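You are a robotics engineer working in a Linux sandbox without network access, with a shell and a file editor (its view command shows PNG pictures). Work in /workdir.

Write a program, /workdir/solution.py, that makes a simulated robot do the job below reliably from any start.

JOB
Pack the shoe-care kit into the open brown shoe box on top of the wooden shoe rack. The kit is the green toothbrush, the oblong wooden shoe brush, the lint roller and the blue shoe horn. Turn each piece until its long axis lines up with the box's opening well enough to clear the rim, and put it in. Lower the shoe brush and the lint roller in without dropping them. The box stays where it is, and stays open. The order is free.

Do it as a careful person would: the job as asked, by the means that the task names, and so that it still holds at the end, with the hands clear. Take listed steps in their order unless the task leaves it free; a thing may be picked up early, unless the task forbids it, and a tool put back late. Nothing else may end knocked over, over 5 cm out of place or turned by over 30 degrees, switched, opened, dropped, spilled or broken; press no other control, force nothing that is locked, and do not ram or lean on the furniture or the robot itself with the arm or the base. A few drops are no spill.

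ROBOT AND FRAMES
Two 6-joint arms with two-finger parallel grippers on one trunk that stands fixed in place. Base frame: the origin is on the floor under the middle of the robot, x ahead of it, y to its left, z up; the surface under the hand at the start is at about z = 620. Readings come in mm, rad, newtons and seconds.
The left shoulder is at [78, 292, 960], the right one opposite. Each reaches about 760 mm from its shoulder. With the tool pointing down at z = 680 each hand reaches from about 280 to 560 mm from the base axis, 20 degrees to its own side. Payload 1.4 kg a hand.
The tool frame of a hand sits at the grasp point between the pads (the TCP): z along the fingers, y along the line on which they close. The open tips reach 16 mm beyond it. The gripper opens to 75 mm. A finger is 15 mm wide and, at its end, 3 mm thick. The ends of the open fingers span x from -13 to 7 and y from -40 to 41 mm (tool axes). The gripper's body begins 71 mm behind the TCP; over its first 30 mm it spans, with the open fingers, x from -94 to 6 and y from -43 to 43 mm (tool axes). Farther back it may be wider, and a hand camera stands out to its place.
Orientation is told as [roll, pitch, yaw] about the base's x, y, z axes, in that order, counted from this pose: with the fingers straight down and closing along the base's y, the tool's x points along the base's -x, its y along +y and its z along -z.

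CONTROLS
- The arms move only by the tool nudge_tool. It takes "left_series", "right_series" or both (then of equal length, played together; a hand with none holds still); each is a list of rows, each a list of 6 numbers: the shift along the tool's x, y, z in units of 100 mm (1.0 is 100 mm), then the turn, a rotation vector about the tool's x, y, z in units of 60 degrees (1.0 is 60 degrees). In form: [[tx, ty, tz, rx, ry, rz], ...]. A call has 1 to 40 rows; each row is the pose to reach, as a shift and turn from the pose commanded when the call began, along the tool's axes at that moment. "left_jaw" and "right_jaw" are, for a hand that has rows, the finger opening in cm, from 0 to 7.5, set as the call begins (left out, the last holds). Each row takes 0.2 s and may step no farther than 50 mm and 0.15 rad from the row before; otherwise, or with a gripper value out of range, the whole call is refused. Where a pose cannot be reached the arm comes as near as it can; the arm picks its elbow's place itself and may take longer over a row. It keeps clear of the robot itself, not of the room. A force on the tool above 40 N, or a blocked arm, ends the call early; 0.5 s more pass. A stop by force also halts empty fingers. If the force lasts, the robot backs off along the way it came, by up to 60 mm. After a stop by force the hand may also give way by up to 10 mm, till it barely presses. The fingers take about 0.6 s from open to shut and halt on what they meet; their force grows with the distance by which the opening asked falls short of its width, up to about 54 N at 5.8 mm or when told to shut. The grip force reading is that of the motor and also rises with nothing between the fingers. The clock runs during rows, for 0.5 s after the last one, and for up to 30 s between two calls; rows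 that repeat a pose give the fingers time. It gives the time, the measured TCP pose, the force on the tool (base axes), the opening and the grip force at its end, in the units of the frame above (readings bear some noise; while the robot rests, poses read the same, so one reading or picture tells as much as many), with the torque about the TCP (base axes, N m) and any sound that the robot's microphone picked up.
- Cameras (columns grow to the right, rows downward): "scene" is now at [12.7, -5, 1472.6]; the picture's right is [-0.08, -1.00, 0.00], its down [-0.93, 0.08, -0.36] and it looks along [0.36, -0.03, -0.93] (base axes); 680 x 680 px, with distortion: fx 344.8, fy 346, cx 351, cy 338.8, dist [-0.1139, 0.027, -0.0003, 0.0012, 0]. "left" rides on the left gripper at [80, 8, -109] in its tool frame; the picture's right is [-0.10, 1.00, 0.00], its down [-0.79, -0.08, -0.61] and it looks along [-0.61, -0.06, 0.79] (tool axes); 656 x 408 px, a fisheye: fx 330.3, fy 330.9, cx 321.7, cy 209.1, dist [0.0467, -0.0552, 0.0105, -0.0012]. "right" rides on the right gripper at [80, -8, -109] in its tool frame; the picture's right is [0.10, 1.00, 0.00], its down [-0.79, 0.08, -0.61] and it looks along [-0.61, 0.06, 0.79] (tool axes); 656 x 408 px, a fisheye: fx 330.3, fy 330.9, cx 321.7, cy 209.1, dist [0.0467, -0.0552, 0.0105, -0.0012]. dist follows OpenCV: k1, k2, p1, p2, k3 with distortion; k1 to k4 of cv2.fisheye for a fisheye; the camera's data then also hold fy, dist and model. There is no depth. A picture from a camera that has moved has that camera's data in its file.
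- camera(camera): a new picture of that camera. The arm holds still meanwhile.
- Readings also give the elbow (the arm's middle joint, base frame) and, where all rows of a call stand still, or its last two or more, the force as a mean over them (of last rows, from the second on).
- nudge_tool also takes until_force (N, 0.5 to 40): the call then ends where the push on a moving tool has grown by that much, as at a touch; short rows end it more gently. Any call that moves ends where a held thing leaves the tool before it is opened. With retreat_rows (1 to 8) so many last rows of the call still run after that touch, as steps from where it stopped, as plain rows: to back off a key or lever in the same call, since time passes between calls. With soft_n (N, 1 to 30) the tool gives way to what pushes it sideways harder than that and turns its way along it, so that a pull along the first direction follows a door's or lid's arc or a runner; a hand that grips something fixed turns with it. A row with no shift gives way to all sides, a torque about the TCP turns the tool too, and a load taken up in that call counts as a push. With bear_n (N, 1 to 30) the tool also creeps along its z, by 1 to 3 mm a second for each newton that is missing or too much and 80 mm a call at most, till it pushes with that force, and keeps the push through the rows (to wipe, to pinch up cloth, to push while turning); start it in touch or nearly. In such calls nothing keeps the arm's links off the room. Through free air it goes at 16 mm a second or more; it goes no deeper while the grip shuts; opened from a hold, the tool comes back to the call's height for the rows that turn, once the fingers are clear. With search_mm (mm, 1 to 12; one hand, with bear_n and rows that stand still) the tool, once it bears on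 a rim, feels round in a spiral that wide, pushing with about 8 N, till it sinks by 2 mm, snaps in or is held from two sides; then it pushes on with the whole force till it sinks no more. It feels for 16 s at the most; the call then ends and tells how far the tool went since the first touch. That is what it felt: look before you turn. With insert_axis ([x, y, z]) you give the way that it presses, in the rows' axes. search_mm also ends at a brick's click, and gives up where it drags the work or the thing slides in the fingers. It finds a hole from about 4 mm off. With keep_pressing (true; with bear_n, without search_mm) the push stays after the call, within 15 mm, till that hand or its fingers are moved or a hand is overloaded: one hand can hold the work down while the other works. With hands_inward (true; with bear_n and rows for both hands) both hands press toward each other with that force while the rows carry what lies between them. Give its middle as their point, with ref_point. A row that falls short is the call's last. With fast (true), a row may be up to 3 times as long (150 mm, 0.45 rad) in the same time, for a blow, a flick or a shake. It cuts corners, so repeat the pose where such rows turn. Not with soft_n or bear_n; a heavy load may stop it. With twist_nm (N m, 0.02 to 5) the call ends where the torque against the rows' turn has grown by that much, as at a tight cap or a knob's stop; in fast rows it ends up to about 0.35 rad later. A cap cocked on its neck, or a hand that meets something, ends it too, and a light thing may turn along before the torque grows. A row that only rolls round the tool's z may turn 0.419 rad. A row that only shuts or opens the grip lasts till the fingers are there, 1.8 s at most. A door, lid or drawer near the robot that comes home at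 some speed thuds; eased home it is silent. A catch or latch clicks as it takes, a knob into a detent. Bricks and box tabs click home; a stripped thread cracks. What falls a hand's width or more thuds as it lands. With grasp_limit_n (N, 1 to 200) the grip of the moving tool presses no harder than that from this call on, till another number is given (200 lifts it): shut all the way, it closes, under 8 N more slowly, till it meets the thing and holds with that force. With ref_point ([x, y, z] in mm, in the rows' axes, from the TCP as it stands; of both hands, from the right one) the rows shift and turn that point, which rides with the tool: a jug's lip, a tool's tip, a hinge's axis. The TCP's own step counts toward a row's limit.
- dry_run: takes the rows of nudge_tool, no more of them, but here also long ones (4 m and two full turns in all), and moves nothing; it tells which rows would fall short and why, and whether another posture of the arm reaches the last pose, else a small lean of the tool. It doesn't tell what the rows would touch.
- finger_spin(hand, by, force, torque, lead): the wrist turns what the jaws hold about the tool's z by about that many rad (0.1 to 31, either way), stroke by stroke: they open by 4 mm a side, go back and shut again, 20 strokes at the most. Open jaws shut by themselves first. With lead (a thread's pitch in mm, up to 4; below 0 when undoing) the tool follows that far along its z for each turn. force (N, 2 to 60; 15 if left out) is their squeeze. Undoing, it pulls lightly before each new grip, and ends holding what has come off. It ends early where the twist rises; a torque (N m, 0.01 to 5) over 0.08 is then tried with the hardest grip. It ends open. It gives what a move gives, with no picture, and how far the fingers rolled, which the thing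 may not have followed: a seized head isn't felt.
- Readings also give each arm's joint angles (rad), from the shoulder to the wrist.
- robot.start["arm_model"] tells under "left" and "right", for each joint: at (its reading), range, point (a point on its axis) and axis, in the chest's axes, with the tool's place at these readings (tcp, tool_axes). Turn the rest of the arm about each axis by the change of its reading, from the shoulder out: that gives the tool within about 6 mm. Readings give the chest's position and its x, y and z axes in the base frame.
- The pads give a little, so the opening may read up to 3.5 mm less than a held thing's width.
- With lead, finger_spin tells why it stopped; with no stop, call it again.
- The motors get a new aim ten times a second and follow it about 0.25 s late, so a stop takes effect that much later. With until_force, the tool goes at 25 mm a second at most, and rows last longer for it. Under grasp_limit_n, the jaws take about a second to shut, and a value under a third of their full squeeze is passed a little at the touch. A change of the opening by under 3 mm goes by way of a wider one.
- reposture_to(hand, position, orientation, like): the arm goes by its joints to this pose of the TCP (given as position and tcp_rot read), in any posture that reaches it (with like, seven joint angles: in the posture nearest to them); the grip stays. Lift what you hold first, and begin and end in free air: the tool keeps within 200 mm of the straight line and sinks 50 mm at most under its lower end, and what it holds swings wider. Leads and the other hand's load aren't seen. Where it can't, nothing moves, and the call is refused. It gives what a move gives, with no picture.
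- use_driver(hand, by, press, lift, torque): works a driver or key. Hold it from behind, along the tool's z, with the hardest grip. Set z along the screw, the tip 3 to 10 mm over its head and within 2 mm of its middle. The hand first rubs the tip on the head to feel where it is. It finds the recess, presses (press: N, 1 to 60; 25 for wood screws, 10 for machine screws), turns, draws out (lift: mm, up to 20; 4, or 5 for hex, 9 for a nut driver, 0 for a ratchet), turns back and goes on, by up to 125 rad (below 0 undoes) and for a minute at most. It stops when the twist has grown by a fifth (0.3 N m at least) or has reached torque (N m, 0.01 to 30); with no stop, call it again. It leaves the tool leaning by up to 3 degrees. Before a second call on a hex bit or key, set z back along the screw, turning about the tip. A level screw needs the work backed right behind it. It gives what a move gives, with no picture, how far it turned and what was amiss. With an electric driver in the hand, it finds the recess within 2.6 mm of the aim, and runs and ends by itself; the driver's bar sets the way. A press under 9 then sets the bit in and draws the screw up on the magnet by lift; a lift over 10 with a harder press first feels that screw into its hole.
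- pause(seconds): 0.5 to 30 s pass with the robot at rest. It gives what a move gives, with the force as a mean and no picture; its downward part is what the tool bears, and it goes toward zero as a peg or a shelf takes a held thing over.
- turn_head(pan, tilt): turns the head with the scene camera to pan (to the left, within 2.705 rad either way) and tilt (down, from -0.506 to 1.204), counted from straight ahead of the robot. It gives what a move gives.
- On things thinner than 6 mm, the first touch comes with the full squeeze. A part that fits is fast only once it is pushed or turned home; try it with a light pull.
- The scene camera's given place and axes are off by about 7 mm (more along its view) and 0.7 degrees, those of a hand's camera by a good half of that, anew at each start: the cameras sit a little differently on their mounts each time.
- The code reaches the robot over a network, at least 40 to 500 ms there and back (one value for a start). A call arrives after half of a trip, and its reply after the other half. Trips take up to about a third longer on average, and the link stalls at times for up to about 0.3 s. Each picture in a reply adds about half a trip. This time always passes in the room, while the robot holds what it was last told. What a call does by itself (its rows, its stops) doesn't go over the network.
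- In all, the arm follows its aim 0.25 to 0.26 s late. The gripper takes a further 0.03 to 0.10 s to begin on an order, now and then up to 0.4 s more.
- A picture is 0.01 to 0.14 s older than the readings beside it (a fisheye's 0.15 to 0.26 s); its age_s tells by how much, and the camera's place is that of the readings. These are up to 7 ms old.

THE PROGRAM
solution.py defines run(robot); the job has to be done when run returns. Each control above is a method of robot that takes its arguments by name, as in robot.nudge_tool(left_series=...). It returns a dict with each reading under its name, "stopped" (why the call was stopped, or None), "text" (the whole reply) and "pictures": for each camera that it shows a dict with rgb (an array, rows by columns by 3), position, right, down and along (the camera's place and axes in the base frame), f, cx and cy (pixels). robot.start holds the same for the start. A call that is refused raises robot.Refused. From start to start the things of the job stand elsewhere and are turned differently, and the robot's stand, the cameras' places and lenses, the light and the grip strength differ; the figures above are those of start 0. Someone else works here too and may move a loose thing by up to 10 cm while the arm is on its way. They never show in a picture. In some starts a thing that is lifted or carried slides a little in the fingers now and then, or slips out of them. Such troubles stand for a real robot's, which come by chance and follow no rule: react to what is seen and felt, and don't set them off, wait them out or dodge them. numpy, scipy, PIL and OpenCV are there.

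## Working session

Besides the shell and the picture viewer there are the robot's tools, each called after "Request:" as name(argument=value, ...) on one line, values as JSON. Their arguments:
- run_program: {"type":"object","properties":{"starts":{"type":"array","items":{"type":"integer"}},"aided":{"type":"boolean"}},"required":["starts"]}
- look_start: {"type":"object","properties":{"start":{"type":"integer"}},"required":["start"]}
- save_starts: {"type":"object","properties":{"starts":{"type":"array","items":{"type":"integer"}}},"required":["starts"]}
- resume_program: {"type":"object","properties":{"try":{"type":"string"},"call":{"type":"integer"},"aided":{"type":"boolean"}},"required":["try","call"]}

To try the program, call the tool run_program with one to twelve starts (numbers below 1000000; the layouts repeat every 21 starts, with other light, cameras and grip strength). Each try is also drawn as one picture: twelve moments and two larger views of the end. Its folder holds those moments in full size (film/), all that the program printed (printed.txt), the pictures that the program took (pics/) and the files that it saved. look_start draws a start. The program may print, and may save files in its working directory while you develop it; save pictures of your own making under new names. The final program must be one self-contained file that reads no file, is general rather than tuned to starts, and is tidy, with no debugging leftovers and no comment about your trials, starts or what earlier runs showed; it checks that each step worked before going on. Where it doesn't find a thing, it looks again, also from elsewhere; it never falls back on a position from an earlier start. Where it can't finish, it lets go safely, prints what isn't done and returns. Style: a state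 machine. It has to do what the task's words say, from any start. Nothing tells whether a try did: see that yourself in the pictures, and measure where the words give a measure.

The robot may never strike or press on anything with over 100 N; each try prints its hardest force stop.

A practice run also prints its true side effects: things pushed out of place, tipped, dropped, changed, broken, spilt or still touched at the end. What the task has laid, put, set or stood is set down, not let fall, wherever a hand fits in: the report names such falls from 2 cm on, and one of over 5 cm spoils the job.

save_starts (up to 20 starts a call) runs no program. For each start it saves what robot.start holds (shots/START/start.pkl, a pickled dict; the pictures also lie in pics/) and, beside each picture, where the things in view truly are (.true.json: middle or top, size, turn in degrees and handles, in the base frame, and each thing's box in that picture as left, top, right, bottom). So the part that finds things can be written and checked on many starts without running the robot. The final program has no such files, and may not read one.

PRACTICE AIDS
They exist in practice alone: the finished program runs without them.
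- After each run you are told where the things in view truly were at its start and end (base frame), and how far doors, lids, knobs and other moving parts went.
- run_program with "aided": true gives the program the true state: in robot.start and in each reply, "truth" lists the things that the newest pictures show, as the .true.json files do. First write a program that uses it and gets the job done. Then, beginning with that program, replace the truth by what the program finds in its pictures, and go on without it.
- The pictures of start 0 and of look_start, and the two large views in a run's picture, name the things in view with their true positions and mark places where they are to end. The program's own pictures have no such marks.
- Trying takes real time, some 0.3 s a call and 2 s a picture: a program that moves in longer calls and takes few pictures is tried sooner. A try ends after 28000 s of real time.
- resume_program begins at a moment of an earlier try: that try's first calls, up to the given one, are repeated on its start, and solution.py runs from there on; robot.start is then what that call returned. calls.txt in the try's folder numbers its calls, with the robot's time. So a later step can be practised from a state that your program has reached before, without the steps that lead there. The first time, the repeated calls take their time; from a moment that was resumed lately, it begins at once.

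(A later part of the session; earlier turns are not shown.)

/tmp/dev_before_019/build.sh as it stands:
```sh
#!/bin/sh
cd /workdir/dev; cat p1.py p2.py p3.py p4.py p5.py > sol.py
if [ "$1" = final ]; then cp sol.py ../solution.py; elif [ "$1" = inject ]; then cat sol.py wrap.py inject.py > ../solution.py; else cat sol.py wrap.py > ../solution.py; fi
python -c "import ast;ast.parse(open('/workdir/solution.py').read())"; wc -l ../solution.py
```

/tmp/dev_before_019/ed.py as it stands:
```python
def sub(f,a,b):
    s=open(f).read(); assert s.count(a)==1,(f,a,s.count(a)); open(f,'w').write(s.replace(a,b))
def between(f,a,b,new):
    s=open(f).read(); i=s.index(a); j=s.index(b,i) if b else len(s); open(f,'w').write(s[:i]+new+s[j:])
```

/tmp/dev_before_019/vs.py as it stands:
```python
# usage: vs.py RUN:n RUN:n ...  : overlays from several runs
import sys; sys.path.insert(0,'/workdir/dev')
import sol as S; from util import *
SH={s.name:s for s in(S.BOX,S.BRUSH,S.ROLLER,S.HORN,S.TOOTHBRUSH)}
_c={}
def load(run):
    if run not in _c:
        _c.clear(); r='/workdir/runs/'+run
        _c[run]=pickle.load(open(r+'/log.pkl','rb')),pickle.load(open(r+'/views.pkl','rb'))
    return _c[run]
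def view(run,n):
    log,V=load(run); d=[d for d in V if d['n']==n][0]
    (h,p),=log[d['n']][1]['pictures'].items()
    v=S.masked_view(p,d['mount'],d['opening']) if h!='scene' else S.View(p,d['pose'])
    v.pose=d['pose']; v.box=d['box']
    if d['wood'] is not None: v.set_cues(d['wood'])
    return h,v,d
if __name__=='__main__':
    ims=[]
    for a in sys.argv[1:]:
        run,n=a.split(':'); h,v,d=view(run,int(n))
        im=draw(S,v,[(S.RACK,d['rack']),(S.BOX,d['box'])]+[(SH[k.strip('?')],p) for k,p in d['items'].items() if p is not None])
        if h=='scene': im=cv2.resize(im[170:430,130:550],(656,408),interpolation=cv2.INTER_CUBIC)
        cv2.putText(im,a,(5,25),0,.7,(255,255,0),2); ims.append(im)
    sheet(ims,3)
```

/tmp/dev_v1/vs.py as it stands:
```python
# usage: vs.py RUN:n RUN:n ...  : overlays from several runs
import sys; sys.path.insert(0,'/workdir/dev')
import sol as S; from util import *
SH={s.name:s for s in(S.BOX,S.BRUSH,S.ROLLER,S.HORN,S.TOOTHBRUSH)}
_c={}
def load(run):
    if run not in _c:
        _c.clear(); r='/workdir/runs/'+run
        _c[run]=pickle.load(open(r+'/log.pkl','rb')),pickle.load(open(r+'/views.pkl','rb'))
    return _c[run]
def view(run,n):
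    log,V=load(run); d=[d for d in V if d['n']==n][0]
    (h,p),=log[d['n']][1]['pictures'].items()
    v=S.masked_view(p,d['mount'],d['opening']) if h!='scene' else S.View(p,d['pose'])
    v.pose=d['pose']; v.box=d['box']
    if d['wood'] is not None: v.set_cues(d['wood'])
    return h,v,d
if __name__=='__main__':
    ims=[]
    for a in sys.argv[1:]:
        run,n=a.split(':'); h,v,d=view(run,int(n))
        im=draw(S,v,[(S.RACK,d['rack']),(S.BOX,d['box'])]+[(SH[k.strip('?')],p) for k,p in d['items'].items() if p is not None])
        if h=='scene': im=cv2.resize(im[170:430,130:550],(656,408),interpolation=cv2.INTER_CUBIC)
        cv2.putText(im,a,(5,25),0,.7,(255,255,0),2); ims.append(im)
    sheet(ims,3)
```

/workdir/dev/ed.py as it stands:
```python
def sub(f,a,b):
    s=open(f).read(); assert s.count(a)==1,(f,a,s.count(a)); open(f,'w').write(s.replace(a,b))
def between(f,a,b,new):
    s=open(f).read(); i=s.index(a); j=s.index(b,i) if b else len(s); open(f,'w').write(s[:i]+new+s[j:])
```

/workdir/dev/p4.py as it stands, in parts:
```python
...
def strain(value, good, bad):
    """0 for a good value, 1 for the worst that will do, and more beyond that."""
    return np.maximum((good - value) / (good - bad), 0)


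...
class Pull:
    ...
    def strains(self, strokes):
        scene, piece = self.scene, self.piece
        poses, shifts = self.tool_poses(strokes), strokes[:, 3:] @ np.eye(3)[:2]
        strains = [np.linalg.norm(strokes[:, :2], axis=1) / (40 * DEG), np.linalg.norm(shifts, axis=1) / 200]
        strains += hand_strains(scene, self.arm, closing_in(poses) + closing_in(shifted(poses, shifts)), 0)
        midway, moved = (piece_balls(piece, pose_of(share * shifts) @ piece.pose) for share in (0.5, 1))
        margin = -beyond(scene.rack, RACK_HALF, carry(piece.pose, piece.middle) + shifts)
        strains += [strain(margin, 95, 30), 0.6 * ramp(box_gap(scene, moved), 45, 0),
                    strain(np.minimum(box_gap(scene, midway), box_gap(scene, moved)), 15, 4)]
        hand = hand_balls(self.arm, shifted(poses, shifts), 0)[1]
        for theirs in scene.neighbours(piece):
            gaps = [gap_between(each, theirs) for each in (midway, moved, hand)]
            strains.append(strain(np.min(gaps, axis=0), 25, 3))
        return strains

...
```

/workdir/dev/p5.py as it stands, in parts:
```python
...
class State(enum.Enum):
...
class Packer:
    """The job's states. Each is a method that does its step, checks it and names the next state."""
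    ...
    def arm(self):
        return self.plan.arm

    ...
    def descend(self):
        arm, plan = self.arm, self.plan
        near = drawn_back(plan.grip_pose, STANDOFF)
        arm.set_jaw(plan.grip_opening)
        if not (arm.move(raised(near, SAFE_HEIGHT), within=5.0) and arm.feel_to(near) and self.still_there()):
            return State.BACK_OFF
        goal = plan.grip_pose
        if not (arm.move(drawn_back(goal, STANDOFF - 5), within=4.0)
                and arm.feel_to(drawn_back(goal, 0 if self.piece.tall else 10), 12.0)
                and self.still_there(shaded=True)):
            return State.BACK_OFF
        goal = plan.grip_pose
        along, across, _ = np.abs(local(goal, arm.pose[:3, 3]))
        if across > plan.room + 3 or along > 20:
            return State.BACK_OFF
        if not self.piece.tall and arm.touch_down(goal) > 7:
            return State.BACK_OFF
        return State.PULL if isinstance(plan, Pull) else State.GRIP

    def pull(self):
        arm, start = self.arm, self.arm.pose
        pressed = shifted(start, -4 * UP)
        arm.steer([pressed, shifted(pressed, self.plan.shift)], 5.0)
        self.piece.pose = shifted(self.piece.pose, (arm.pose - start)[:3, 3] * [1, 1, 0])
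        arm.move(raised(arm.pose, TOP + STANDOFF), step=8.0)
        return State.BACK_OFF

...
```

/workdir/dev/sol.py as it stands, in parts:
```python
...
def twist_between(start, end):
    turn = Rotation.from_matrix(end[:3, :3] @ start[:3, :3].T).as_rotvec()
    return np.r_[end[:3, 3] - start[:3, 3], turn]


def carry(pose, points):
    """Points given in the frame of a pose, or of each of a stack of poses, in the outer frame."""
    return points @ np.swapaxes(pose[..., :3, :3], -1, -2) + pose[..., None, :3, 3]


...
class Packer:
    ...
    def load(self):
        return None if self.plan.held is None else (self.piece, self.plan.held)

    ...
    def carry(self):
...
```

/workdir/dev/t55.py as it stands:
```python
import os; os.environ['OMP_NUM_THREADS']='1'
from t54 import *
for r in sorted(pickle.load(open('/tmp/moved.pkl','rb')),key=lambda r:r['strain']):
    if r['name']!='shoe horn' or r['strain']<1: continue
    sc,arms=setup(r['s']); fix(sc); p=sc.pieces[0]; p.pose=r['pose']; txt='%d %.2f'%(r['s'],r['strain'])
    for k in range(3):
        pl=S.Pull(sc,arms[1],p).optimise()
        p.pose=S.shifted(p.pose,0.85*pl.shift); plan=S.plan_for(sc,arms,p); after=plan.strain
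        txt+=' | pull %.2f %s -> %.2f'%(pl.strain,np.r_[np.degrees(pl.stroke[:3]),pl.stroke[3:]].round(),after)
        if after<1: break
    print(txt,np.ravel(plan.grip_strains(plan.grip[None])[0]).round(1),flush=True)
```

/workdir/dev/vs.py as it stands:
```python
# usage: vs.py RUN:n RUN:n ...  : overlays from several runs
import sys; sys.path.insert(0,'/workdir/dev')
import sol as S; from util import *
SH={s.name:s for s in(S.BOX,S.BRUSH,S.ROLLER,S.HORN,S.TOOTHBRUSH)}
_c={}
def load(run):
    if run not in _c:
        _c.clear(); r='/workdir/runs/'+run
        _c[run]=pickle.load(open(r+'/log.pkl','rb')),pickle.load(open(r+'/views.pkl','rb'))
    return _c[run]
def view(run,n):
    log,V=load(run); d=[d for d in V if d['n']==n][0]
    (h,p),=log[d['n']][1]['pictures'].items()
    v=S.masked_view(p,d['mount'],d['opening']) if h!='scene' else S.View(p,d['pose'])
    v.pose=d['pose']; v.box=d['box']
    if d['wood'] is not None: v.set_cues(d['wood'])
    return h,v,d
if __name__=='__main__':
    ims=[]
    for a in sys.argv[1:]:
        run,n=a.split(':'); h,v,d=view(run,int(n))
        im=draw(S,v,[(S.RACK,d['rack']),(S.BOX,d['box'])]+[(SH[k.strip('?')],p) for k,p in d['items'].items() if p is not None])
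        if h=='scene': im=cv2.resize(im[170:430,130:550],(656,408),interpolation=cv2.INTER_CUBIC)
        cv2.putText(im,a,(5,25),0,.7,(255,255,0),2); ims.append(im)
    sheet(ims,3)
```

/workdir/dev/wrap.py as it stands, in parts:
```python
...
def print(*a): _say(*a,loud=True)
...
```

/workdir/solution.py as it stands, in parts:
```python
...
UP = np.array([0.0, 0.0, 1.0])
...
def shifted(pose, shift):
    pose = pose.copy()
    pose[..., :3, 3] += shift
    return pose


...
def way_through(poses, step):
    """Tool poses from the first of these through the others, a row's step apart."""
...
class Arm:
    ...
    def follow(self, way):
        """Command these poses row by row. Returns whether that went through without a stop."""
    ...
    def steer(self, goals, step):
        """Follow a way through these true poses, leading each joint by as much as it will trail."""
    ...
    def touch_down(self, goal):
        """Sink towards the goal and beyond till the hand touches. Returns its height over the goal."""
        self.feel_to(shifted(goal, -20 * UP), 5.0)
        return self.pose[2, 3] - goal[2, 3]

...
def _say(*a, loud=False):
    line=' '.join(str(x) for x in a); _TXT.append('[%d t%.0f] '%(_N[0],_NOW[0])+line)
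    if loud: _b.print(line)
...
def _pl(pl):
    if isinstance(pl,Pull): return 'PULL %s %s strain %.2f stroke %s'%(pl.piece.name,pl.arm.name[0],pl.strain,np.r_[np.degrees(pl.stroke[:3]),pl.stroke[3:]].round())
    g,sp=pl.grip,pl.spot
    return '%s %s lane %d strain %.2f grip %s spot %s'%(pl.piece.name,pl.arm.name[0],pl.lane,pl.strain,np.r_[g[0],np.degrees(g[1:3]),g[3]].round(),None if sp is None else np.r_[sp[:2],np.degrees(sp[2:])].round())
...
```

```bash
cd /workdir/dev && python - <<'E'
from ed import sub, between
sub('p4.py','strain(margin, 95, 30)','strain(margin, 130, 25)')
sub('p4.py','np.linalg.norm(shifts, axis=1) / 200]','np.linalg.norm(shifts, axis=1) / 300]')
E
./build.sh && python t55.py
```

```text
1802 ../solution.py
8 1.09 | pull 0.37 [  0. -15. 117. -64.  -5.] -> 0.32 [0.  0.1 0.  0.1 0.  0.1 0.  0. ]
0 1.15 | pull 0.52 [  11.  -18. -106.  -60.  -25.] -> 0.26 [0.1 0.2 0.2 0.3 0.  0.2 0.1 0. ]
10 1.16 | pull 0.49 [   9.  -17. -108.  -41.  -25.] -> 0.49 [0.  0.1 0.5 0.3 0.  0.5 0.  0. ]
0 1.17 | pull 0.51 [   7.  -19. -107.  -65.  -10.] -> 0.26 [0.1 0.2 0.3 0.2 0.  0.3 0.1 0. ]
10 1.18 | pull 0.59 [ 14. -19. 104. -57. -10.] -> 0.37 [0.1 0.1 0.3 0.2 0.  0.3 0.  0. ]
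10 1.22 | pull 0.65 [ 17. -20. 103. -57. -14.] -> 0.31 [0.1 0.1 0.3 0.2 0.  0.3 0.  0. ]
0 1.22 | pull 0.51 [  7. -19. 109. -64.  -3.] -> 0.33 [0.  0.2 0.3 0.1 0.  0.3 0.  0. ]
12 1.22 | pull 0.61 [ 15. -19. 113. -65. -29.] -> 0.30 [0.  0.  0.2 0.3 0.  0.1 0.  0. ]
10 1.26 | pull 0.68 [  17.  -21. -106.  -35.  -61.] -> 0.75 [0.  0.  0.8 0.3 0.  0.7 0.  0. ]
12 1.27 | pull 0.46 [  0. -18. 116. -65.   4.] -> 0.33 [0.  0.3 0.2 0.1 0.  0.2 0.  0. ]
18 1.29 | pull 0.49 [  6. -19. 111. -32. -20.] -> 0.93 [0.1 0.3 0.9 0.1 0.  0.5 0.  0. ]
10 1.30 | pull 0.66 [  16.  -21. -107.  -33.  -42.] -> 0.84 [0.1 0.  0.8 0.3 0.  0.7 0.  0. ]
10 1.33 | pull 0.62 [  13.  -21. -106.  -38.  -30.] -> 0.77 [0.  0.  0.8 0.3 0.  0.6 0.  0. ]
18 1.47 | pull 0.83 [  21.  -25. -100.    3.  -65.] -> 1.58 | pull 0.53 [  5. -21. 112. -41. -16.] -> 0.86 [0.  0.3 0.9 0.1 0.  0.6 0.  0. ]
18 1.48 | pull 0.73 [  15.  -24. -102.   -7.  -65.] -> 1.23 | pull 0.46 [  0. -18. 112. -32.   6.] -> 0.84 [0.  0.2 0.8 0.2 0.  0.6 0.  0. ]
18 1.64 | pull 0.54 [  2. -21. 112. -43.  -9.] -> 0.84 [0.1 0.3 0.8 0.2 0.  0.6 0.  0. ]
0 1.64 | pull 0.62 [   9.  -23. -106.  -65.  -21.] -> 0.49 [0.  0.1 0.5 0.2 0.  0.4 0.1 0. ]
18 1.64 | pull 0.66 [ 14. -22. 106. -29. -47.] -> 1.00 [0.  0.3 1.  0.  0.  0.9 0.  0. ]
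10 1.68 | pull 0.71 [  17.  -23. -106.  -45.  -59.] -> 0.80 [0.  0.  0.8 0.2 0.  0.7 0.  0. ]
18 1.68 | pull 0.63 [ 12. -22. 108. -32. -42.] -> 1.00 [0.  0.3 1.  0.  0.  0.9 0.  0. ]
8 1.75 | pull 0.58 [  5. -22. 113. -65. -22.] -> 0.49 [0.  0.1 0.5 0.3 0.  0.5 0.  0. ]
8 1.76 | pull 0.57 [  1. -23. 114. -65.   0.] -> 0.50 [0.  0.1 0.5 0.3 0.  0.5 0.  0. ]
10 1.84 | pull 0.78 [  19.  -25. -105.  -25.  -50.] -> 1.12 | pull 0.46 [   6.  -17. -110.  -42.   -9.] -> 0.45 [0.  0.1 0.4 0.2 0.  0.5 0.  0. ]
18 1.86 | pull 0.68 [ 14. -23. 107. -35. -46.] -> 1.00 [0.1 0.3 1.  0.1 0.  0.9 0.  0. ]
18 1.92 | pull 0.83 [  19.  -27. -100.  -16.  -65.] -> 1.34 | pull 0.48 [  1. -19. 113. -36.  -7.] -> 0.84 [0.1 0.3 0.8 0.2 0.  0.6 0.  0. ]
18 2.00 | pull 0.95 [ 24. -29. -99. -20. -65.] -> 1.31 | pull 0.50 [  6. -19. 110. -30. -22.] -> 0.95 [0.  0.3 1.  0.1 0.  0.6 0.  0. ]
0 2.26 | pull 0.72 [ 10. -27. 109. -65.  -8.] -> 0.86 [0.  0.1 0.9 0.3 0.  0.7 0.1 0. ]
```

Request:
run_program(starts=[2118,2100], aided=true)

```text
start 2118: the program ran to its end; ended at 263 s after 199 calls; force stops 0; side effects: none; picture: runs/020_start2118/film.png
truly, at the start (base frame, mm): shoe brush middle [410.0, 258.0, 641.0], turned -90.0 degrees; shoe box middle [430.0, 19.0, 678.0], turned -90.0 degrees; lint roller middle [463.0, 305.0, 646.0], turned -90.0 degrees; shoe horn middle [495.0, -253.0, 628.0], turned 0.0 degrees; toothbrush middle [384.0, -246.0, 628.0], turned -81.0 degrees; bunch of keys middle [342.0, 740.0, 803.0], turned -60.0 degrees
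truly, at the end (base frame, mm): shoe brush middle [484.0, -5.0, 648.0], turned -99.0 degrees; shoe box middle [427.0, 20.0, 678.0], turned -90.0 degrees; lint roller middle [400.0, 41.0, 650.0], turned 93.0 degrees; shoe horn middle [464.0, 46.0, 635.0], turned -11.0 degrees; toothbrush middle [400.0, -7.0, 632.0], turned -63.0 degrees; bunch of keys middle [342.0, 740.0, 803.0], turned -60.0 degrees
The kit is packed.
surv choo | horn OK |brush OK |oller OK |brush OK insp calls 199 t 262.6 real 250

start 2100: the program ran to its end; ended at 254 s after 201 calls; force stops 0; side effects: none; picture: runs/020_start2100/film.png
truly, at the start (base frame, mm): shoe brush middle [343.0, 274.0, 641.0], turned -89.0 degrees; shoe box middle [421.0, -67.0, 678.0], turned 178.0 degrees; lint roller middle [461.0, 230.0, 646.0], turned 60.0 degrees; shoe horn middle [487.0, -281.0, 628.0], turned -176.0 degrees; toothbrush middle [325.0, -344.0, 628.0], turned 107.0 degrees
truly, at the end (base frame, mm): shoe brush middle [371.0, -90.0, 653.0], turned 3.0 degrees; shoe box middle [420.0, -65.0, 678.0], turned 178.0 degrees; lint roller middle [417.0, -33.0, 656.0], turned 3.0 degrees; shoe horn middle [389.0, -34.0, 632.0], turned -92.0 degrees; toothbrush middle [392.0, -108.0, 632.0], turned -169.0 degrees; bunch of keys middle [342.0, 690.0, 803.0], turned -60.0 degrees
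truly, parts that move: right low cupboard door turns from 0 (shut) to 108 (open) degrees: 0 at the start, 0 to 0 on the way, 0 at the end
The kit is packed.
surv choo | horn OK |brush OK |oller OK |brush OK insp calls 201 t 254.0 real 250
```

```bash
cd /workdir && sed -n 20,32p runs/019_start2118/calls.txt | cut -c1-120
```

```text
20 30.3 s nudge_tool
21 31.6 s nudge_tool
22 32.9 s nudge_tool
23 33.0 s camera
24 35.0 s nudge_tool
25 36.6 s nudge_tool
26 38.7 s nudge_tool
27 39.7 s nudge_tool
28 39.8 s camera
29 44.8 s nudge_tool
30 46.6 s nudge_tool
31 46.7 s camera
32 48.5 s nudge_tool
```

Request:
resume_program(try="019_start2118", call=27, aided=true)

```text
start 2118: the program ran to its end; ended at 478 s after 325 calls; force stops 0; side effects: none; picture: runs/021_start2118/film.png
truly, at the start (base frame, mm): shoe brush middle [410.0, 258.0, 641.0], turned -90.0 degrees; shoe box middle [430.0, 19.0, 678.0], turned -90.0 degrees; lint roller middle [463.0, 305.0, 646.0], turned -90.0 degrees; shoe horn middle [495.0, -253.0, 628.0], turned 0.0 degrees; toothbrush middle [384.0, -246.0, 628.0], turned -81.0 degrees; bunch of keys middle [342.0, 740.0, 803.0], turned -60.0 degrees
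truly, at the end (base frame, mm): shoe brush middle [407.0, -36.0, 645.0], turned -109.0 degrees; shoe box middle [430.0, 19.0, 678.0], turned -90.0 degrees; lint roller middle [472.0, 33.0, 650.0], turned 87.0 degrees; shoe horn middle [380.0, 19.0, 632.0], turned 166.0 degrees; toothbrush middle [466.0, -6.0, 632.0], turned 108.0 degrees; bunch of keys middle [342.0, 740.0, 803.0], turned -60.0 degrees
RESUMED ['arm_model', 'chest position']
The kit is packed.
surv choo | horn desc back choo | horn desc pull back choo | horn desc pull back choo | horn desc pull back choo |brush OK |oller OK |brush OK | horn OK insp calls 322 t 477.6 real 348
```

```bash
cd /workdir && grep -v "learn\|jaw" runs/021_start2118/trace.txt | cut -c1-210 | sed -n 15,125p; grep -v "learn\|jaw" runs/021_start2118/trace.txt | cut -c1-210 | tail -48 | head -24
```

```text
[11 t57]   view r sure rack 0.66/0.73 box 0.71/0.92 [435  35 620  90] truth [430.0, 19.0, 678.0] -90.0 tilt 0
[11 t57]   track shoe horn True [ 567 -210  628   89] 0.89/0.99 truth [561.0, -230.0, 628.0] 89.0 tilt 0
[11 t57]   track toothbrush True [ 388 -230  628  -82] 0.85/1.00 truth [384.0, -246.0, 628.0] -81.0 tilt 0
[11 t57] CHOOSE 
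[11 t57] APPROACH PULL shoe horn r strain 0.67 stroke [ 11. -25. 110. -46. -30.]
[13 t66]   move r 1 [ 541 -240  792   11  -25  110] ok err [-0.1 -2.3  2.8] sag [-0.9  0.3 -6.4] w 75.1
[14 t66]   view r sure rack 0.86/0.44 box 0.70/0.29 [435  37 620  89] truth [430.0, 19.0, 678.0] -90.0 tilt 0
[14 t66]   track shoe horn True [ 566 -210  628   89] 0.89/1.00 truth [561.0, -230.0, 628.0] 89.0 tilt 0
[14 t66] DESCEND PULL shoe horn r strain 0.65 stroke [ 10. -24. 110. -49. -27.]
[16 t69]   move r 1 [ 540 -239  792   10  -24  110] ok err [1.1 0.1 0. ] sag [-2.   0.2 -6.4] w 0.0
[22 t76]   feel [ 540 -239  678   10  -24  110] ok err [ 2.7 -0.2  1.4] w 0.0
[23 t76]   view r sure rack 0.86/0.27 box 0.00/0.00 [435  37 620  89] truth [430.0, 19.0, 678.0] -90.0 tilt 0
[23 t76]   track shoe horn True [ 566 -208  628   88] 0.85/0.75 truth [561.0, -230.0, 628.0] 89.0 tilt 0
[25 t78]   move r 1 [ 543 -236  673   10  -24  110] ok err [-2.5  0.1 -2.4] sag [-4.1  0.2 -5.6] w 0.0
[28 t81]   feel [ 555 -231  646   10  -24  110] ok err [ 3.7 -0.2  3.5] w 0.0
[29 t81]   view r sure rack 0.81/0.19 box 0.00/0.00 [435  37 620  89] truth [430.0, 19.0, 678.0] -90.0 tilt 0
[29 t81]   track shoe horn True [ 566 -207  628   88] 0.83/0.69 truth [561.0, -230.0, 628.0] 89.0 tilt 0
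[32 t85]   feel [ 559 -229  617   10  -24  110] TOUCH err [ 7.3 -3.5 27.1] w 0.0
[32 t85]   touch [ 559 -229  637   10  -24  110] height 7.1 err [ 7.3 -3.5  7.1] press 8.7 w 0.0
[32 t85] BACK_OFF 
[34 t88]   move r 1 [ 565 -233  662   11  -27  111] ok err [ 0.1 -0.7  1.3] sag [-4.1  0.9 -6.9] w 13.9
[35 t90]   move r 1 [ 565 -234  802   10  -27  111] ok err [-0.9  0.4  0.3] sag [-3.1  0.5 -7.3] w 13.9
[37 t92]   view r sure rack 0.84/0.46 box 0.75/0.26 [436  38 620  90] truth [430.0, 19.0, 678.0] -90.0 tilt 0
[37 t92]   track shoe horn True [ 568 -209  628   88] 0.89/1.00 truth [563.0, -229.0, 628.0] 88.0 tilt 0
[37 t92] CHOOSE 
[37 t92] APPROACH PULL shoe horn r strain 0.65 stroke [  9. -24. 111. -55. -24.]
[39 t97]   move r 2 [ 543 -238  792    9  -24  111] ok err [ 0.9 -0.2  1.8] sag [-4.   0.7 -9.1] w 75.1
[40 t97]   view r sure rack 0.83/0.42 box 0.69/0.25 [436  38 620  90] truth [430.0, 19.0, 678.0] -90.0 tilt 0
[40 t97]   track shoe horn True [ 568 -210  628   88] 0.86/1.00 truth [563.0, -229.0, 628.0] 88.0 tilt 0
[40 t97] DESCEND PULL shoe horn r strain 0.65 stroke [  9. -25. 111. -54. -25.]
[42 t100]   move r 1 [ 542 -238  792    9  -25  111] ok err [-1.2  0.2 -2.6] sag [-2.9  0.5 -6.4] w 0.0
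[48 t107]   feel [ 542 -238  678    9  -25  111] ok err [3.3 1.3 1.5] w 0.0
[49 t107]   view r sure rack 0.81/0.26 box 0.00/0.00 [436  38 620  90] truth [430.0, 19.0, 678.0] -90.0 tilt 0
[49 t107]   track shoe horn True [ 568 -208  628   88] 0.85/0.76 truth [563.0, -229.0, 628.0] 88.0 tilt 0
[50 t109]   move r 1 [ 544 -236  673    9  -25  111] ok err [ 2.8 -0.1  2.1] sag [-5.6  0.7 -8.7] w 0.0
[53 t112]   feel [ 557 -231  646    9  -25  111] ok err [2.1 1.  0.7] w 0.0
[54 t112]   view r sure rack 0.78/0.18 box 0.00/0.00 [436  38 620  90] truth [430.0, 19.0, 678.0] -90.0 tilt 0
[54 t112]   track shoe horn True [ 568 -208  628   88] 0.82/0.70 truth [563.0, -229.0, 628.0] 88.0 tilt 0
[57 t115]   feel [ 561 -230  617    9  -25  111] TOUCH err [ 6.6 -0.1 23.2] w 0.0
[57 t115]   touch [ 561 -230  637    9  -25  111] height 3.2 err [ 6.6 -0.1  3.2] press 8.5 w 0.0
[57 t115] PULL 
[59 t120]   move r 1 [ 522 -248  665   10  -27  112] ok err [-0.9  0.8 -2.2] sag [-4.8 -0.1 -6.4] w 0.0
[59 t120] BACK_OFF 
[61 t123]   move r 1 [ 513 -250  677   10  -26  113] ok err [-0.5  1.   0.1] sag [-4.3 -1.2 -6.5] w 13.9
[62 t125]   move r 1 [ 512 -249  802   10  -26  113] ok err [-1.1 -0.4  0.9] sag [-3.1 -0.9 -7.5] w 13.9
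[64 t126]   view r sure rack 0.86/0.38 box 0.73/0.30 [436  40 620  90] truth [430.0, 19.0, 678.0] -90.0 tilt 0
[64 t126]   track shoe horn False [ 522 -226  628   88] 0.11/1.00 truth [552.0, -233.0, 628.0] 88.0 tilt 0
[64 t126]   search shoe horn  [ 558 -212  628   88] 0.88/1.00 truth [552.0, -233.0, 628.0] 88.0 tilt 0
[64 t126] CHOOSE 
[64 t126] APPROACH PULL shoe horn r strain 0.57 stroke [  7. -22. 111. -43. -24.]
[66 t132]   move r 1 [ 535 -238  792    7  -22  111] ok err [1.4 0.2 1.3] sag [-4.4 -1.1 -8.9] w 75.1
[67 t132]   view r sure rack 0.87/0.40 box 0.75/0.20 [435  39 620  90] truth [430.0, 19.0, 678.0] -90.0 tilt 0
[67 t132]   track shoe horn True [ 558 -212  628   88] 0.87/1.00 truth [552.0, -233.0, 628.0] 88.0 tilt 0
[67 t132] DESCEND PULL shoe horn r strain 0.57 stroke [  7. -22. 111. -43. -23.]
[69 t135]   move r 1 [ 535 -239  792    7  -22  111] ok err [-0.4  0.1 -1.2] sag [-4.  -1.3 -7.6] w 0.0
[75 t142]   feel [ 535 -239  679    7  -22  111] ok err [1.5 0.2 0.5] w 0.0
[76 t142]   view r sure rack 0.86/0.28 box 0.00/0.00 [435  39 620  90] truth [430.0, 19.0, 678.0] -90.0 tilt 0
[76 t142]   track shoe horn True [ 558 -213  628   88] 0.80/0.77 truth [552.0, -233.0, 628.0] 88.0 tilt 0
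[77 t144]   move r 1 [ 537 -239  675    7  -22  111] ok err [2.3 0.8 1.2] sag [-6.2 -2.  -8.8] w 0.0
[80 t147]   feel [ 548 -235  647    7  -22  111] ok err [-0.2 -0.4 -1.3] w 0.0
[81 t147]   view r sure rack 0.85/0.19 box 0.00/0.00 [435  39 620  90] truth [430.0, 19.0, 678.0] -90.0 tilt 0
[81 t147]   track shoe horn True [ 558 -212  628   89] 0.81/0.70 truth [552.0, -233.0, 628.0] 88.0 tilt 0
[85 t151]   feel [ 552 -233  618    7  -22  111] TOUCH err [ 8.3 -1.6 21. ] w 0.0
[85 t151]   touch [ 552 -233  638    7  -22  111] height 1.0 err [ 8.3 -1.6  1. ] press 12.0 w 0.0
[85 t151] PULL 
[87 t156]   move r 1 [ 530 -253  665    8  -26  111] ok err [-1.9 -0.2 -2.4] sag [-4.4 -1.9 -6.2] w 0.0
[87 t156] BACK_OFF 
[89 t158]   move r 1 [ 519 -256  676    8  -25  111] ok err [-1.9 -0.  -1.3] sag [-2.4 -1.8 -4.9] w 13.9
[90 t161]   move r 1 [ 517 -256  802    8  -25  111] ok err [ 0.6 -0.2  2.9] sag [-2.9 -1.7 -7.9] w 13.9
[92 t162]   view r sure rack 0.83/0.40 box 0.74/0.29 [436  39 620  90] truth [430.0, 19.0, 678.0] -90.0 tilt 0
[92 t162]   track shoe horn True [ 549 -218  628   90] 0.88/1.00 truth [543.0, -238.0, 628.0] 90.0 tilt 0
[92 t162] CHOOSE 
[92 t162] APPROACH PULL shoe horn r strain 0.49 stroke [  4. -19. 112. -36. -17.]
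[94 t167]   move r 1 [ 529 -242  792    4  -19  112] ok err [ 1.4 -0.4  0.6] sag [-4.3 -1.3 -8.6] w 75.1
[95 t167]   view r sure rack 0.86/0.35 box 0.76/0.19 [435  38 620  90] truth [430.0, 19.0, 678.0] -90.0 tilt 0
[95 t167]   track shoe horn True [ 549 -217  628   90] 0.86/1.00 truth [543.0, -238.0, 628.0] 90.0 tilt 0
[95 t167] DESCEND PULL shoe horn r strain 0.48 stroke [  5. -19. 112. -37. -18.]
[97 t170]   move r 1 [ 529 -242  792    5  -19  112] ok err [ 0.2  0.2 -0.9] sag [-4.5 -1.5 -7.6] w 0.0
[103 t178]   feel [ 529 -242  681    5  -19  112] ok err [ 1.8 -0.3  0.2] w 0.0
[104 t178]   view r sure rack 0.86/0.29 box 0.00/0.00 [435  38 620  90] truth [430.0, 19.0, 678.0] -90.0 tilt 0
[104 t178]   track shoe horn True [ 549 -217  628   90] 0.84/0.76 truth [543.0, -238.0, 628.0] 90.0 tilt 0
[105 t179]   move r 1 [ 531 -242  676    5  -19  112] ok err [-0.6 -0.5 -1. ] sag [-3.9 -0.9 -6.6] w 0.0
[108 t182]   feel [ 541 -239  648    5  -19  112] ok err [1.4 0.4 1.1] w 0.0
[109 t182]   view r sure rack 0.85/0.22 box 0.00/0.00 [435  38 620  90] truth [430.0, 19.0, 678.0] -90.0 tilt 0
[109 t182]   track shoe horn True [ 549 -216  628   90] 0.85/0.70 truth [543.0, -238.0, 628.0] 90.0 tilt 0
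[113 t186]   feel [ 544 -237  618    5  -19  112] TOUCH err [ 4.4 -1.1 21.2] w 0.0
[113 t186]   touch [ 544 -237  638    5  -19  112] height 1.2 err [ 4.4 -1.1  1.2] press 8.1 w 0.0
[113 t186] PULL 
[115 t191]   move r 1 [ 526 -252  665    5  -22  113] ok err [ 0.5 -0.  -1.2] sag [-4.4 -0.9 -5.4] w 0.0
[115 t191] BACK_OFF 
[117 t194]   move r 1 [ 519 -254  678    5  -21  114] ok err [-0.5 -0.3 -0.2] sag [-3.8 -0.6 -5.3] w 13.9
[118 t196]   move r 1 [ 518 -254  802    5  -21  114] ok err [-0.8  0.3  1.6] sag [-2.9 -0.9 -6.9] w 13.9
[120 t197]   view r sure rack 0.87/0.33 box 0.76/0.26 [436  39 620  90] truth [430.0, 19.0, 678.0] -90.0 tilt 0
[120 t197]   track shoe horn True [ 538 -224  628   91] 0.90/1.00 truth [532.0, -244.0, 628.0] 91.0 tilt 0
[120 t197] CHOOSE 
[120 t197] APPROACH toothbrush r lane 0 strain 0.21 grip [-16.   1.   9.  13.] spot [-33. -39.  15.  -8.   1.]
[123 t210]   move r 1 [ 386 -223  792    9    1  -82] ok err [-0.4  0.9 -3.4] sag [-2.6 -1.8 -3.5] w 75.1
[124 t210]   view r sure rack 0.83/0.27 box 0.69/0.31 [436  37 620  90] truth [430.0, 19.0, 678.0] -90.0 tilt 0
[124 t210]   track toothbrush True [ 388 -228  628  -82] 0.86/1.00 truth [384.0, -246.0, 628.0] -81.0 tilt 0
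[124 t210] DESCEND toothbrush r lane 0 strain 0.23 grip [-19.   0.  11.  13.] spot [-33. -38.  14.  -7.  -0.]
[126 t212]   move r 1 [ 386 -219  792   10    1  -82] ok err [ 0.3  0.1 -0.2] sag [-2.9 -2.  -3.3] w 38.0
[132 t220]   feel [ 386 -219  681   10    1  -82] ok err [ 2.9 -0.7  1.3] w 38.0
[133 t220]   view r sure rack 0.82/0.23 box 0.70/0.14 [436  37 620  90] truth [430.0, 19.0, 678.0] -90.0 tilt 0
[133 t220]   track toothbrush True [ 388 -228  628  -82] 0.85/1.00 truth [384.0, -246.0, 628.0] -81.0 tilt 0
[134 t221]   move r 1 [ 386 -218  676   10    1  -82] ok err [ 1.  -0.3  0.5] sag [-3.9 -1.6 -3.8] w 38.0
[137 t224]   feel [ 386 -213  646   10    1  -82] ok err [ 3.8 -0.6 -0.3] w 38.0
[138 t224]   view r sure rack 0.84/0.17 box 0.68/0.11 [436  37 620  90] truth [430.0, 19.0, 678.0] -90.0 tilt 0
[138 t224]   track toothbrush True [ 388 -227  628  -82] 0.86/0.86 truth [384.0, -246.0, 628.0] -81.0 tilt 0
[141 t227]   feel [ 385 -210  617   10    1  -82] TOUCH err [ 7.  -2.6 21.5] w 38.0
[141 t227]   touch [ 385 -210  637   10    1  -82] height 1.5 err [ 7.  -2.6  1.5] press 7.0 w 38.0
[141 t227] GRIP 
[266 t408]   move r 1 [ 525 -269  792  -18  -13  -91] ok err [ 3.3 -2.5  5.9] sag [-2.9 -0.  -6.6] w 75.1
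[267 t408]   view r sure rack 0.81/0.23 box 0.00/0.00 [436  37 620  90] truth [430.0, 19.0, 678.0] -90.0 tilt 0
[267 t408]   track shoe horn True [ 538 -222  628   91] 0.89/0.43 truth [532.0, -244.0, 628.0] 91.0 tilt 0
[267 t408] DESCEND shoe horn r lane 0 strain 1.10 grip [-61.  13. -16.   7.] spot [  1.  51. -12.  18.  -4.]
[269 t411]   move r 1 [ 524 -266  792  -15  -13  -91] ok err [ 0.2  2.4 -1. ] sag [-3.1 -2.5 -5.6] w 62.9
[275 t418]   feel [ 524 -266  685  -15  -13  -91] ok err [ 2.9 -0.5  2.4] w 62.9
[276 t418]   view r sure rack 0.84/0.20 box 0.00/0.00 [436  37 620  90] truth [430.0, 19.0, 678.0] -90.0 tilt 0
[276 t418]   track shoe horn True [ 538 -222  628   91] 0.84/0.63 truth [532.0, -244.0, 628.0] 91.0 tilt 0
[278 t420]   move r 1 [ 526 -267  680  -15  -13  -91] ok err [-3.   0.6 -2.3] sag [-3.9 -1.6 -5.1] w 62.9
[281 t424]   feel [ 532 -275  652  -15  -13  -91] ok err [ 2.3 -1.2  2.3] w 62.9
[282 t424]   view r sure rack 0.85/0.16 box 0.00/0.00 [436  37 620  90] truth [430.0, 19.0, 678.0] -90.0 tilt 0
[282 t424]   track shoe horn True [ 538 -221  628   90] 0.80/0.63 truth [532.0, -244.0, 628.0] 91.0 tilt 0
[286 t428]   feel [ 535 -277  622  -16  -13  -91] TOUCH err [ 2.   0.5 22.2] w 63.2
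[286 t428]   touch [ 535 -277  642  -16  -13  -91] height 2.2 err [2.  0.5 2.2] press 8.8 w 63.2
[286 t428] GRIP 
[287 t430] LIFT 
[288 t433]   move r 1 [ 529 -291  793  -16  -14  -91] ok err [-2.9 -0.5 -0. ] sag [-1.1 -1.2 -4.9] w 47.0
[289 t433]   view r sure rack 0.55/0.21 box 0.00/0.00 [436  37 620  90] truth [430.0, 19.0, 678.0] -90.0 tilt 0
[289 t433]   held shoe horn  change [ 0.4 -1.  14.7] [ 0.2 -2.2 -1.1] 0.71/0.48 [ 529 -236  771   91] truth [522.0, -257.0, 775.0] 91.0 tilt 1
[289 t433] CARRY 
[291 t443]   move r 3 [404  89 814  20  12  74] ok err [ 2.2 -1.5 -2.9] sag [-3.3  0.3 -1.9] w 47.0
[292 t443]   view r sure rack 0.69/0.21 box 0.58/0.46 [436  38 620  90] truth [430.0, 19.0, 678.0] -90.0 tilt 0
[292 t443]   held shoe horn  change [0. 0. 0.] [ 0.  0. -0.] 0.75/0.48 [ 389   36  788 -104] truth [383.0, 17.0, 790.0] 256.0 tilt 2
[292 t443] LOWER shoe horn r lane 0 strain 0.71 grip [-61.  13. -16.   7.] spot [  2.  51. -14.  15.  -3.]
```

```bash
cd /workdir/dev && python - <<'E'
import pickle,numpy as np
np.set_printoptions(suppress=True,linewidth=200,precision=1)
M=pickle.load(open('../runs/021_start2118/moves.pkl','rb')); log=pickle.load(open('../runs/021_start2118/log.pkl','rb'))
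import sol as S
for m in M:
    if 54<m['n']<60 or 81<m['n']<88 or 109<m['n']<116:
        r=log[m['n']][1]; tip=S.carry(m['true'],np.array([[0,0,16.]]))[0]
        print(m['n'],len(m['way']),'cmd',m['c1'][:3,3],'read',m['r1'][:3,3],'diff',m['c1'][:3,3]-m['r1'][:3,3],'rot',np.degrees(S.twist_between(m['r1'],m['c1'])[3:]),'tip',tip,'F',r['right_wrist_force'])
E
ls ../runs/021_start2118/film; python vs.py 021_start2118:49 021_start2118:54 021_start2118:64
```

```text
55 1 cmd [ 548.6 -242.2  642.8] read [ 555.8 -242.8  654.5] diff [ -7.2   0.6 -11.7] rot [-0.1  1.3  0.3] tip [ 568.4 -228.1  628. ] F [-3.1, -0.3, 2.1]
56 1 cmd [ 548.8 -241.9  637.8] read [ 558.1 -242.7  653.1] diff [ -9.3   0.8 -15.3] rot [-0.1  1.6  0.3] tip [ 570.9 -227.9  626.5] F [-3.5, -0.7, 4.3]
57 1 cmd [ 549.  -241.6  632.8] read [ 561.4 -242.1  652.9] diff [-12.4   0.5 -20.1] rot [0.1 2.  0.4] tip [ 574.3 -227.4  626.3] F [-3.8, -0.5, 6.6]
58 13 cmd [ 504.  -266.2  644.4] read [ 515.3 -260.7  652.8] diff [-11.3  -5.5  -8.4] rot [-0.3  2.1 -0.1] tip [ 528.8 -245.7  626.1] F [2.5, 1.9, -1.3]
59 4 cmd [ 509.  -260.5  671.7] read [ 514.5 -259.9  675.5] diff [-5.5 -0.6 -3.8] rot [0.1 0.8 0.4] tip [ 527.8 -244.9  648.7] F [1.9, 0.6, -3.6]
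82 1 cmd [ 536.8 -251.3  641.7] read [ 544.2 -250.4  654.3] diff [ -7.4  -0.9 -12.6] rot [-0.1  1.4 -0. ] tip [ 556.3 -235.1  627.2] F [-2.6, -1.3, 3.5]
83 1 cmd [ 537.3 -250.   636.9] read [ 547.8 -249.2  652.6] diff [-10.5  -0.8 -15.7] rot [-0.   2.   0.1] tip [ 560.1 -233.8  625.4] F [-2.6, -1.0, 2.9]
84 1 cmd [ 537.9 -248.9  632.2] read [ 550.3 -248.3  651.8] diff [-12.4  -0.6 -19.6] rot [0.2 2.2 0.3] tip [ 562.7 -233.   624.6] F [-5.4, -1.7, 6.9]
85 1 cmd [ 538.4 -247.5  627.3] read [ 553.8 -248.1  651.4] diff [-15.4   0.6 -24.1] rot [0.5 2.7 0.8] tip [ 566.4 -232.8  624.2] F [-6.2, -0.8, 8.5]
86 12 cmd [ 506.7 -273.7  642.8] read [ 523.3 -267.3  655. ] diff [-16.6  -6.4 -12.2] rot [-0.5  3.  -0.3] tip [ 536.7 -251.3  627.4] F [1.9, 1.7, -2.2]
87 5 cmd [ 516.4 -269.8  672.2] read [ 521.5 -267.5  675.8] diff [-5.1 -2.3 -3.6] rot [0.2 0.7 0.3] tip [ 534.6 -251.6  648.2] F [2.0, 0.4, -3.6]
110 1 cmd [ 533.1 -251.9  645.6] read [ 539.6 -252.2  656.4] diff [ -6.5   0.3 -10.8] rot [-0.3  1.   0.4] tip [ 550.8 -238.   630.3] F [-3.0, -1.2, 2.7]
111 1 cmd [ 529.  -252.9  639. ] read [ 537.9 -252.8  652.2] diff [ -8.9  -0.1 -13.2] rot [-0.3  1.4  0.3] tip [ 549.  -238.8  626.2] F [-2.8, -1.3, 3.3]
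112 1 cmd [ 533.5 -250.2  636.6] read [ 542.5 -251.7  651.2] diff [ -9.    1.5 -14.6] rot [0.1 1.5 0.5] tip [ 553.9 -237.6  625.1] F [-2.4, 0.5, 4.0]
113 1 cmd [ 529.1 -250.5  629.9] read [ 542.4 -250.9  650.3] diff [-13.3   0.4 -20.4] rot [0.3 2.2 0.7] tip [ 553.8 -236.9  624.2] F [-3.7, -0.3, 7.4]
114 10 cmd [ 503.1 -270.6  643.7] read [ 519.3 -265.2  654.9] diff [-16.2  -5.4 -11.2] rot [-0.4  3.  -0.4] tip [ 531.6 -250.7  628.3] F [2.8, 1.8, -2.6]
115 5 cmd [ 514.7 -266.6  672.9] read [ 519.8 -265.2  675.7] diff [-5.1 -1.4 -2.8] rot [-0.1  0.9  0.6] tip [ 532.  -250.7  649. ] F [4.1, 0.6, -5.7]
00_0s.png
01_29s.png
02_46s.png
03_77s.png
04_101s.png
05_126s.png
06_157s.png
07_196s.png
08_244s.png
09_326s.png
10_410s.png
11_478s.png
```

View /tmp/a.png

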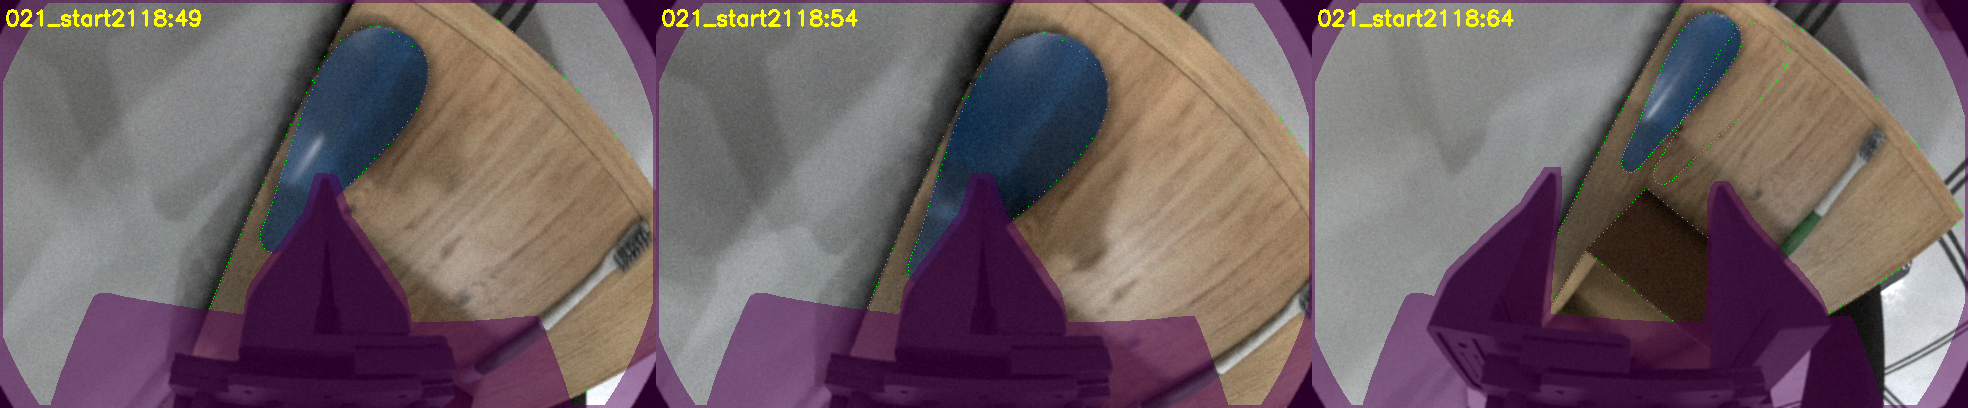

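```bash
cd /workdir/dev && python - <<'E'
from ed import sub, between
sub('p5.py','''        pressed = shifted(start, -4 * UP)
        arm.steer([pressed, shifted(pressed, self.plan.shift)], 5.0)
''','''        arm.follow(way_through([arm.command, shifted(arm.command, self.plan.shift)], 5.0))
''')
sub('p5.py','arm.touch_down(goal) > 7:','arm.touch_down(goal) > 7 + 3 * isinstance(plan, Pull):')
E
cat > stop.py <<'E'

_g=Packer.choose
def _ch(s):
    r=_g(s)
    if r is State.APPROACH and not isinstance(s.plan,Pull): _say('next',_pl(s.plan),loud=True); return State.DONE
    return r
Packer.choose=_ch
E
./build.sh && cat stop.py >> ../solution.py
```

```text
1801 ../solution.py
```

Request:
resume_program(try="019_start2118", call=27, aided=true)

```text
start 2118: the program ran to its end; ended at 199 s after 124 calls; force stops 0; side effects: none; picture: runs/022_start2118/film.png
truly, at the start (base frame, mm): shoe brush middle [410.0, 258.0, 641.0], turned -90.0 degrees; shoe box middle [430.0, 19.0, 678.0], turned -90.0 degrees; lint roller middle [463.0, 305.0, 646.0], turned -90.0 degrees; shoe horn middle [495.0, -253.0, 628.0], turned 0.0 degrees; toothbrush middle [384.0, -246.0, 628.0], turned -81.0 degrees; bunch of keys middle [342.0, 740.0, 803.0], turned -60.0 degrees
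truly, at the end (base frame, mm): shoe brush middle [410.0, 258.0, 641.0], turned -90.0 degrees; shoe box middle [430.0, 19.0, 678.0], turned -90.0 degrees; lint roller middle [463.0, 305.0, 646.0], turned -90.0 degrees; shoe horn middle [531.0, -246.0, 628.0], turned 4.0 degrees; toothbrush middle [384.0, -246.0, 628.0], turned -81.0 degrees; bunch of keys middle [342.0, 740.0, 803.0], turned -60.0 degrees
RESUMED ['arm_model', 'chest position']
next toothbrush r lane 0 strain 0.28 grip [-24.   0.  11.  12.] spot [-6. 22. 25. -0.  1.]
Not packed: shoe horn, toothbrush, lint roller, shoe brush.
surv choo | horn desc pull back choo | horn desc pull back choo | horn desc pull back choo | horn desc pull back choo calls 121 t 198.7 real 126
```

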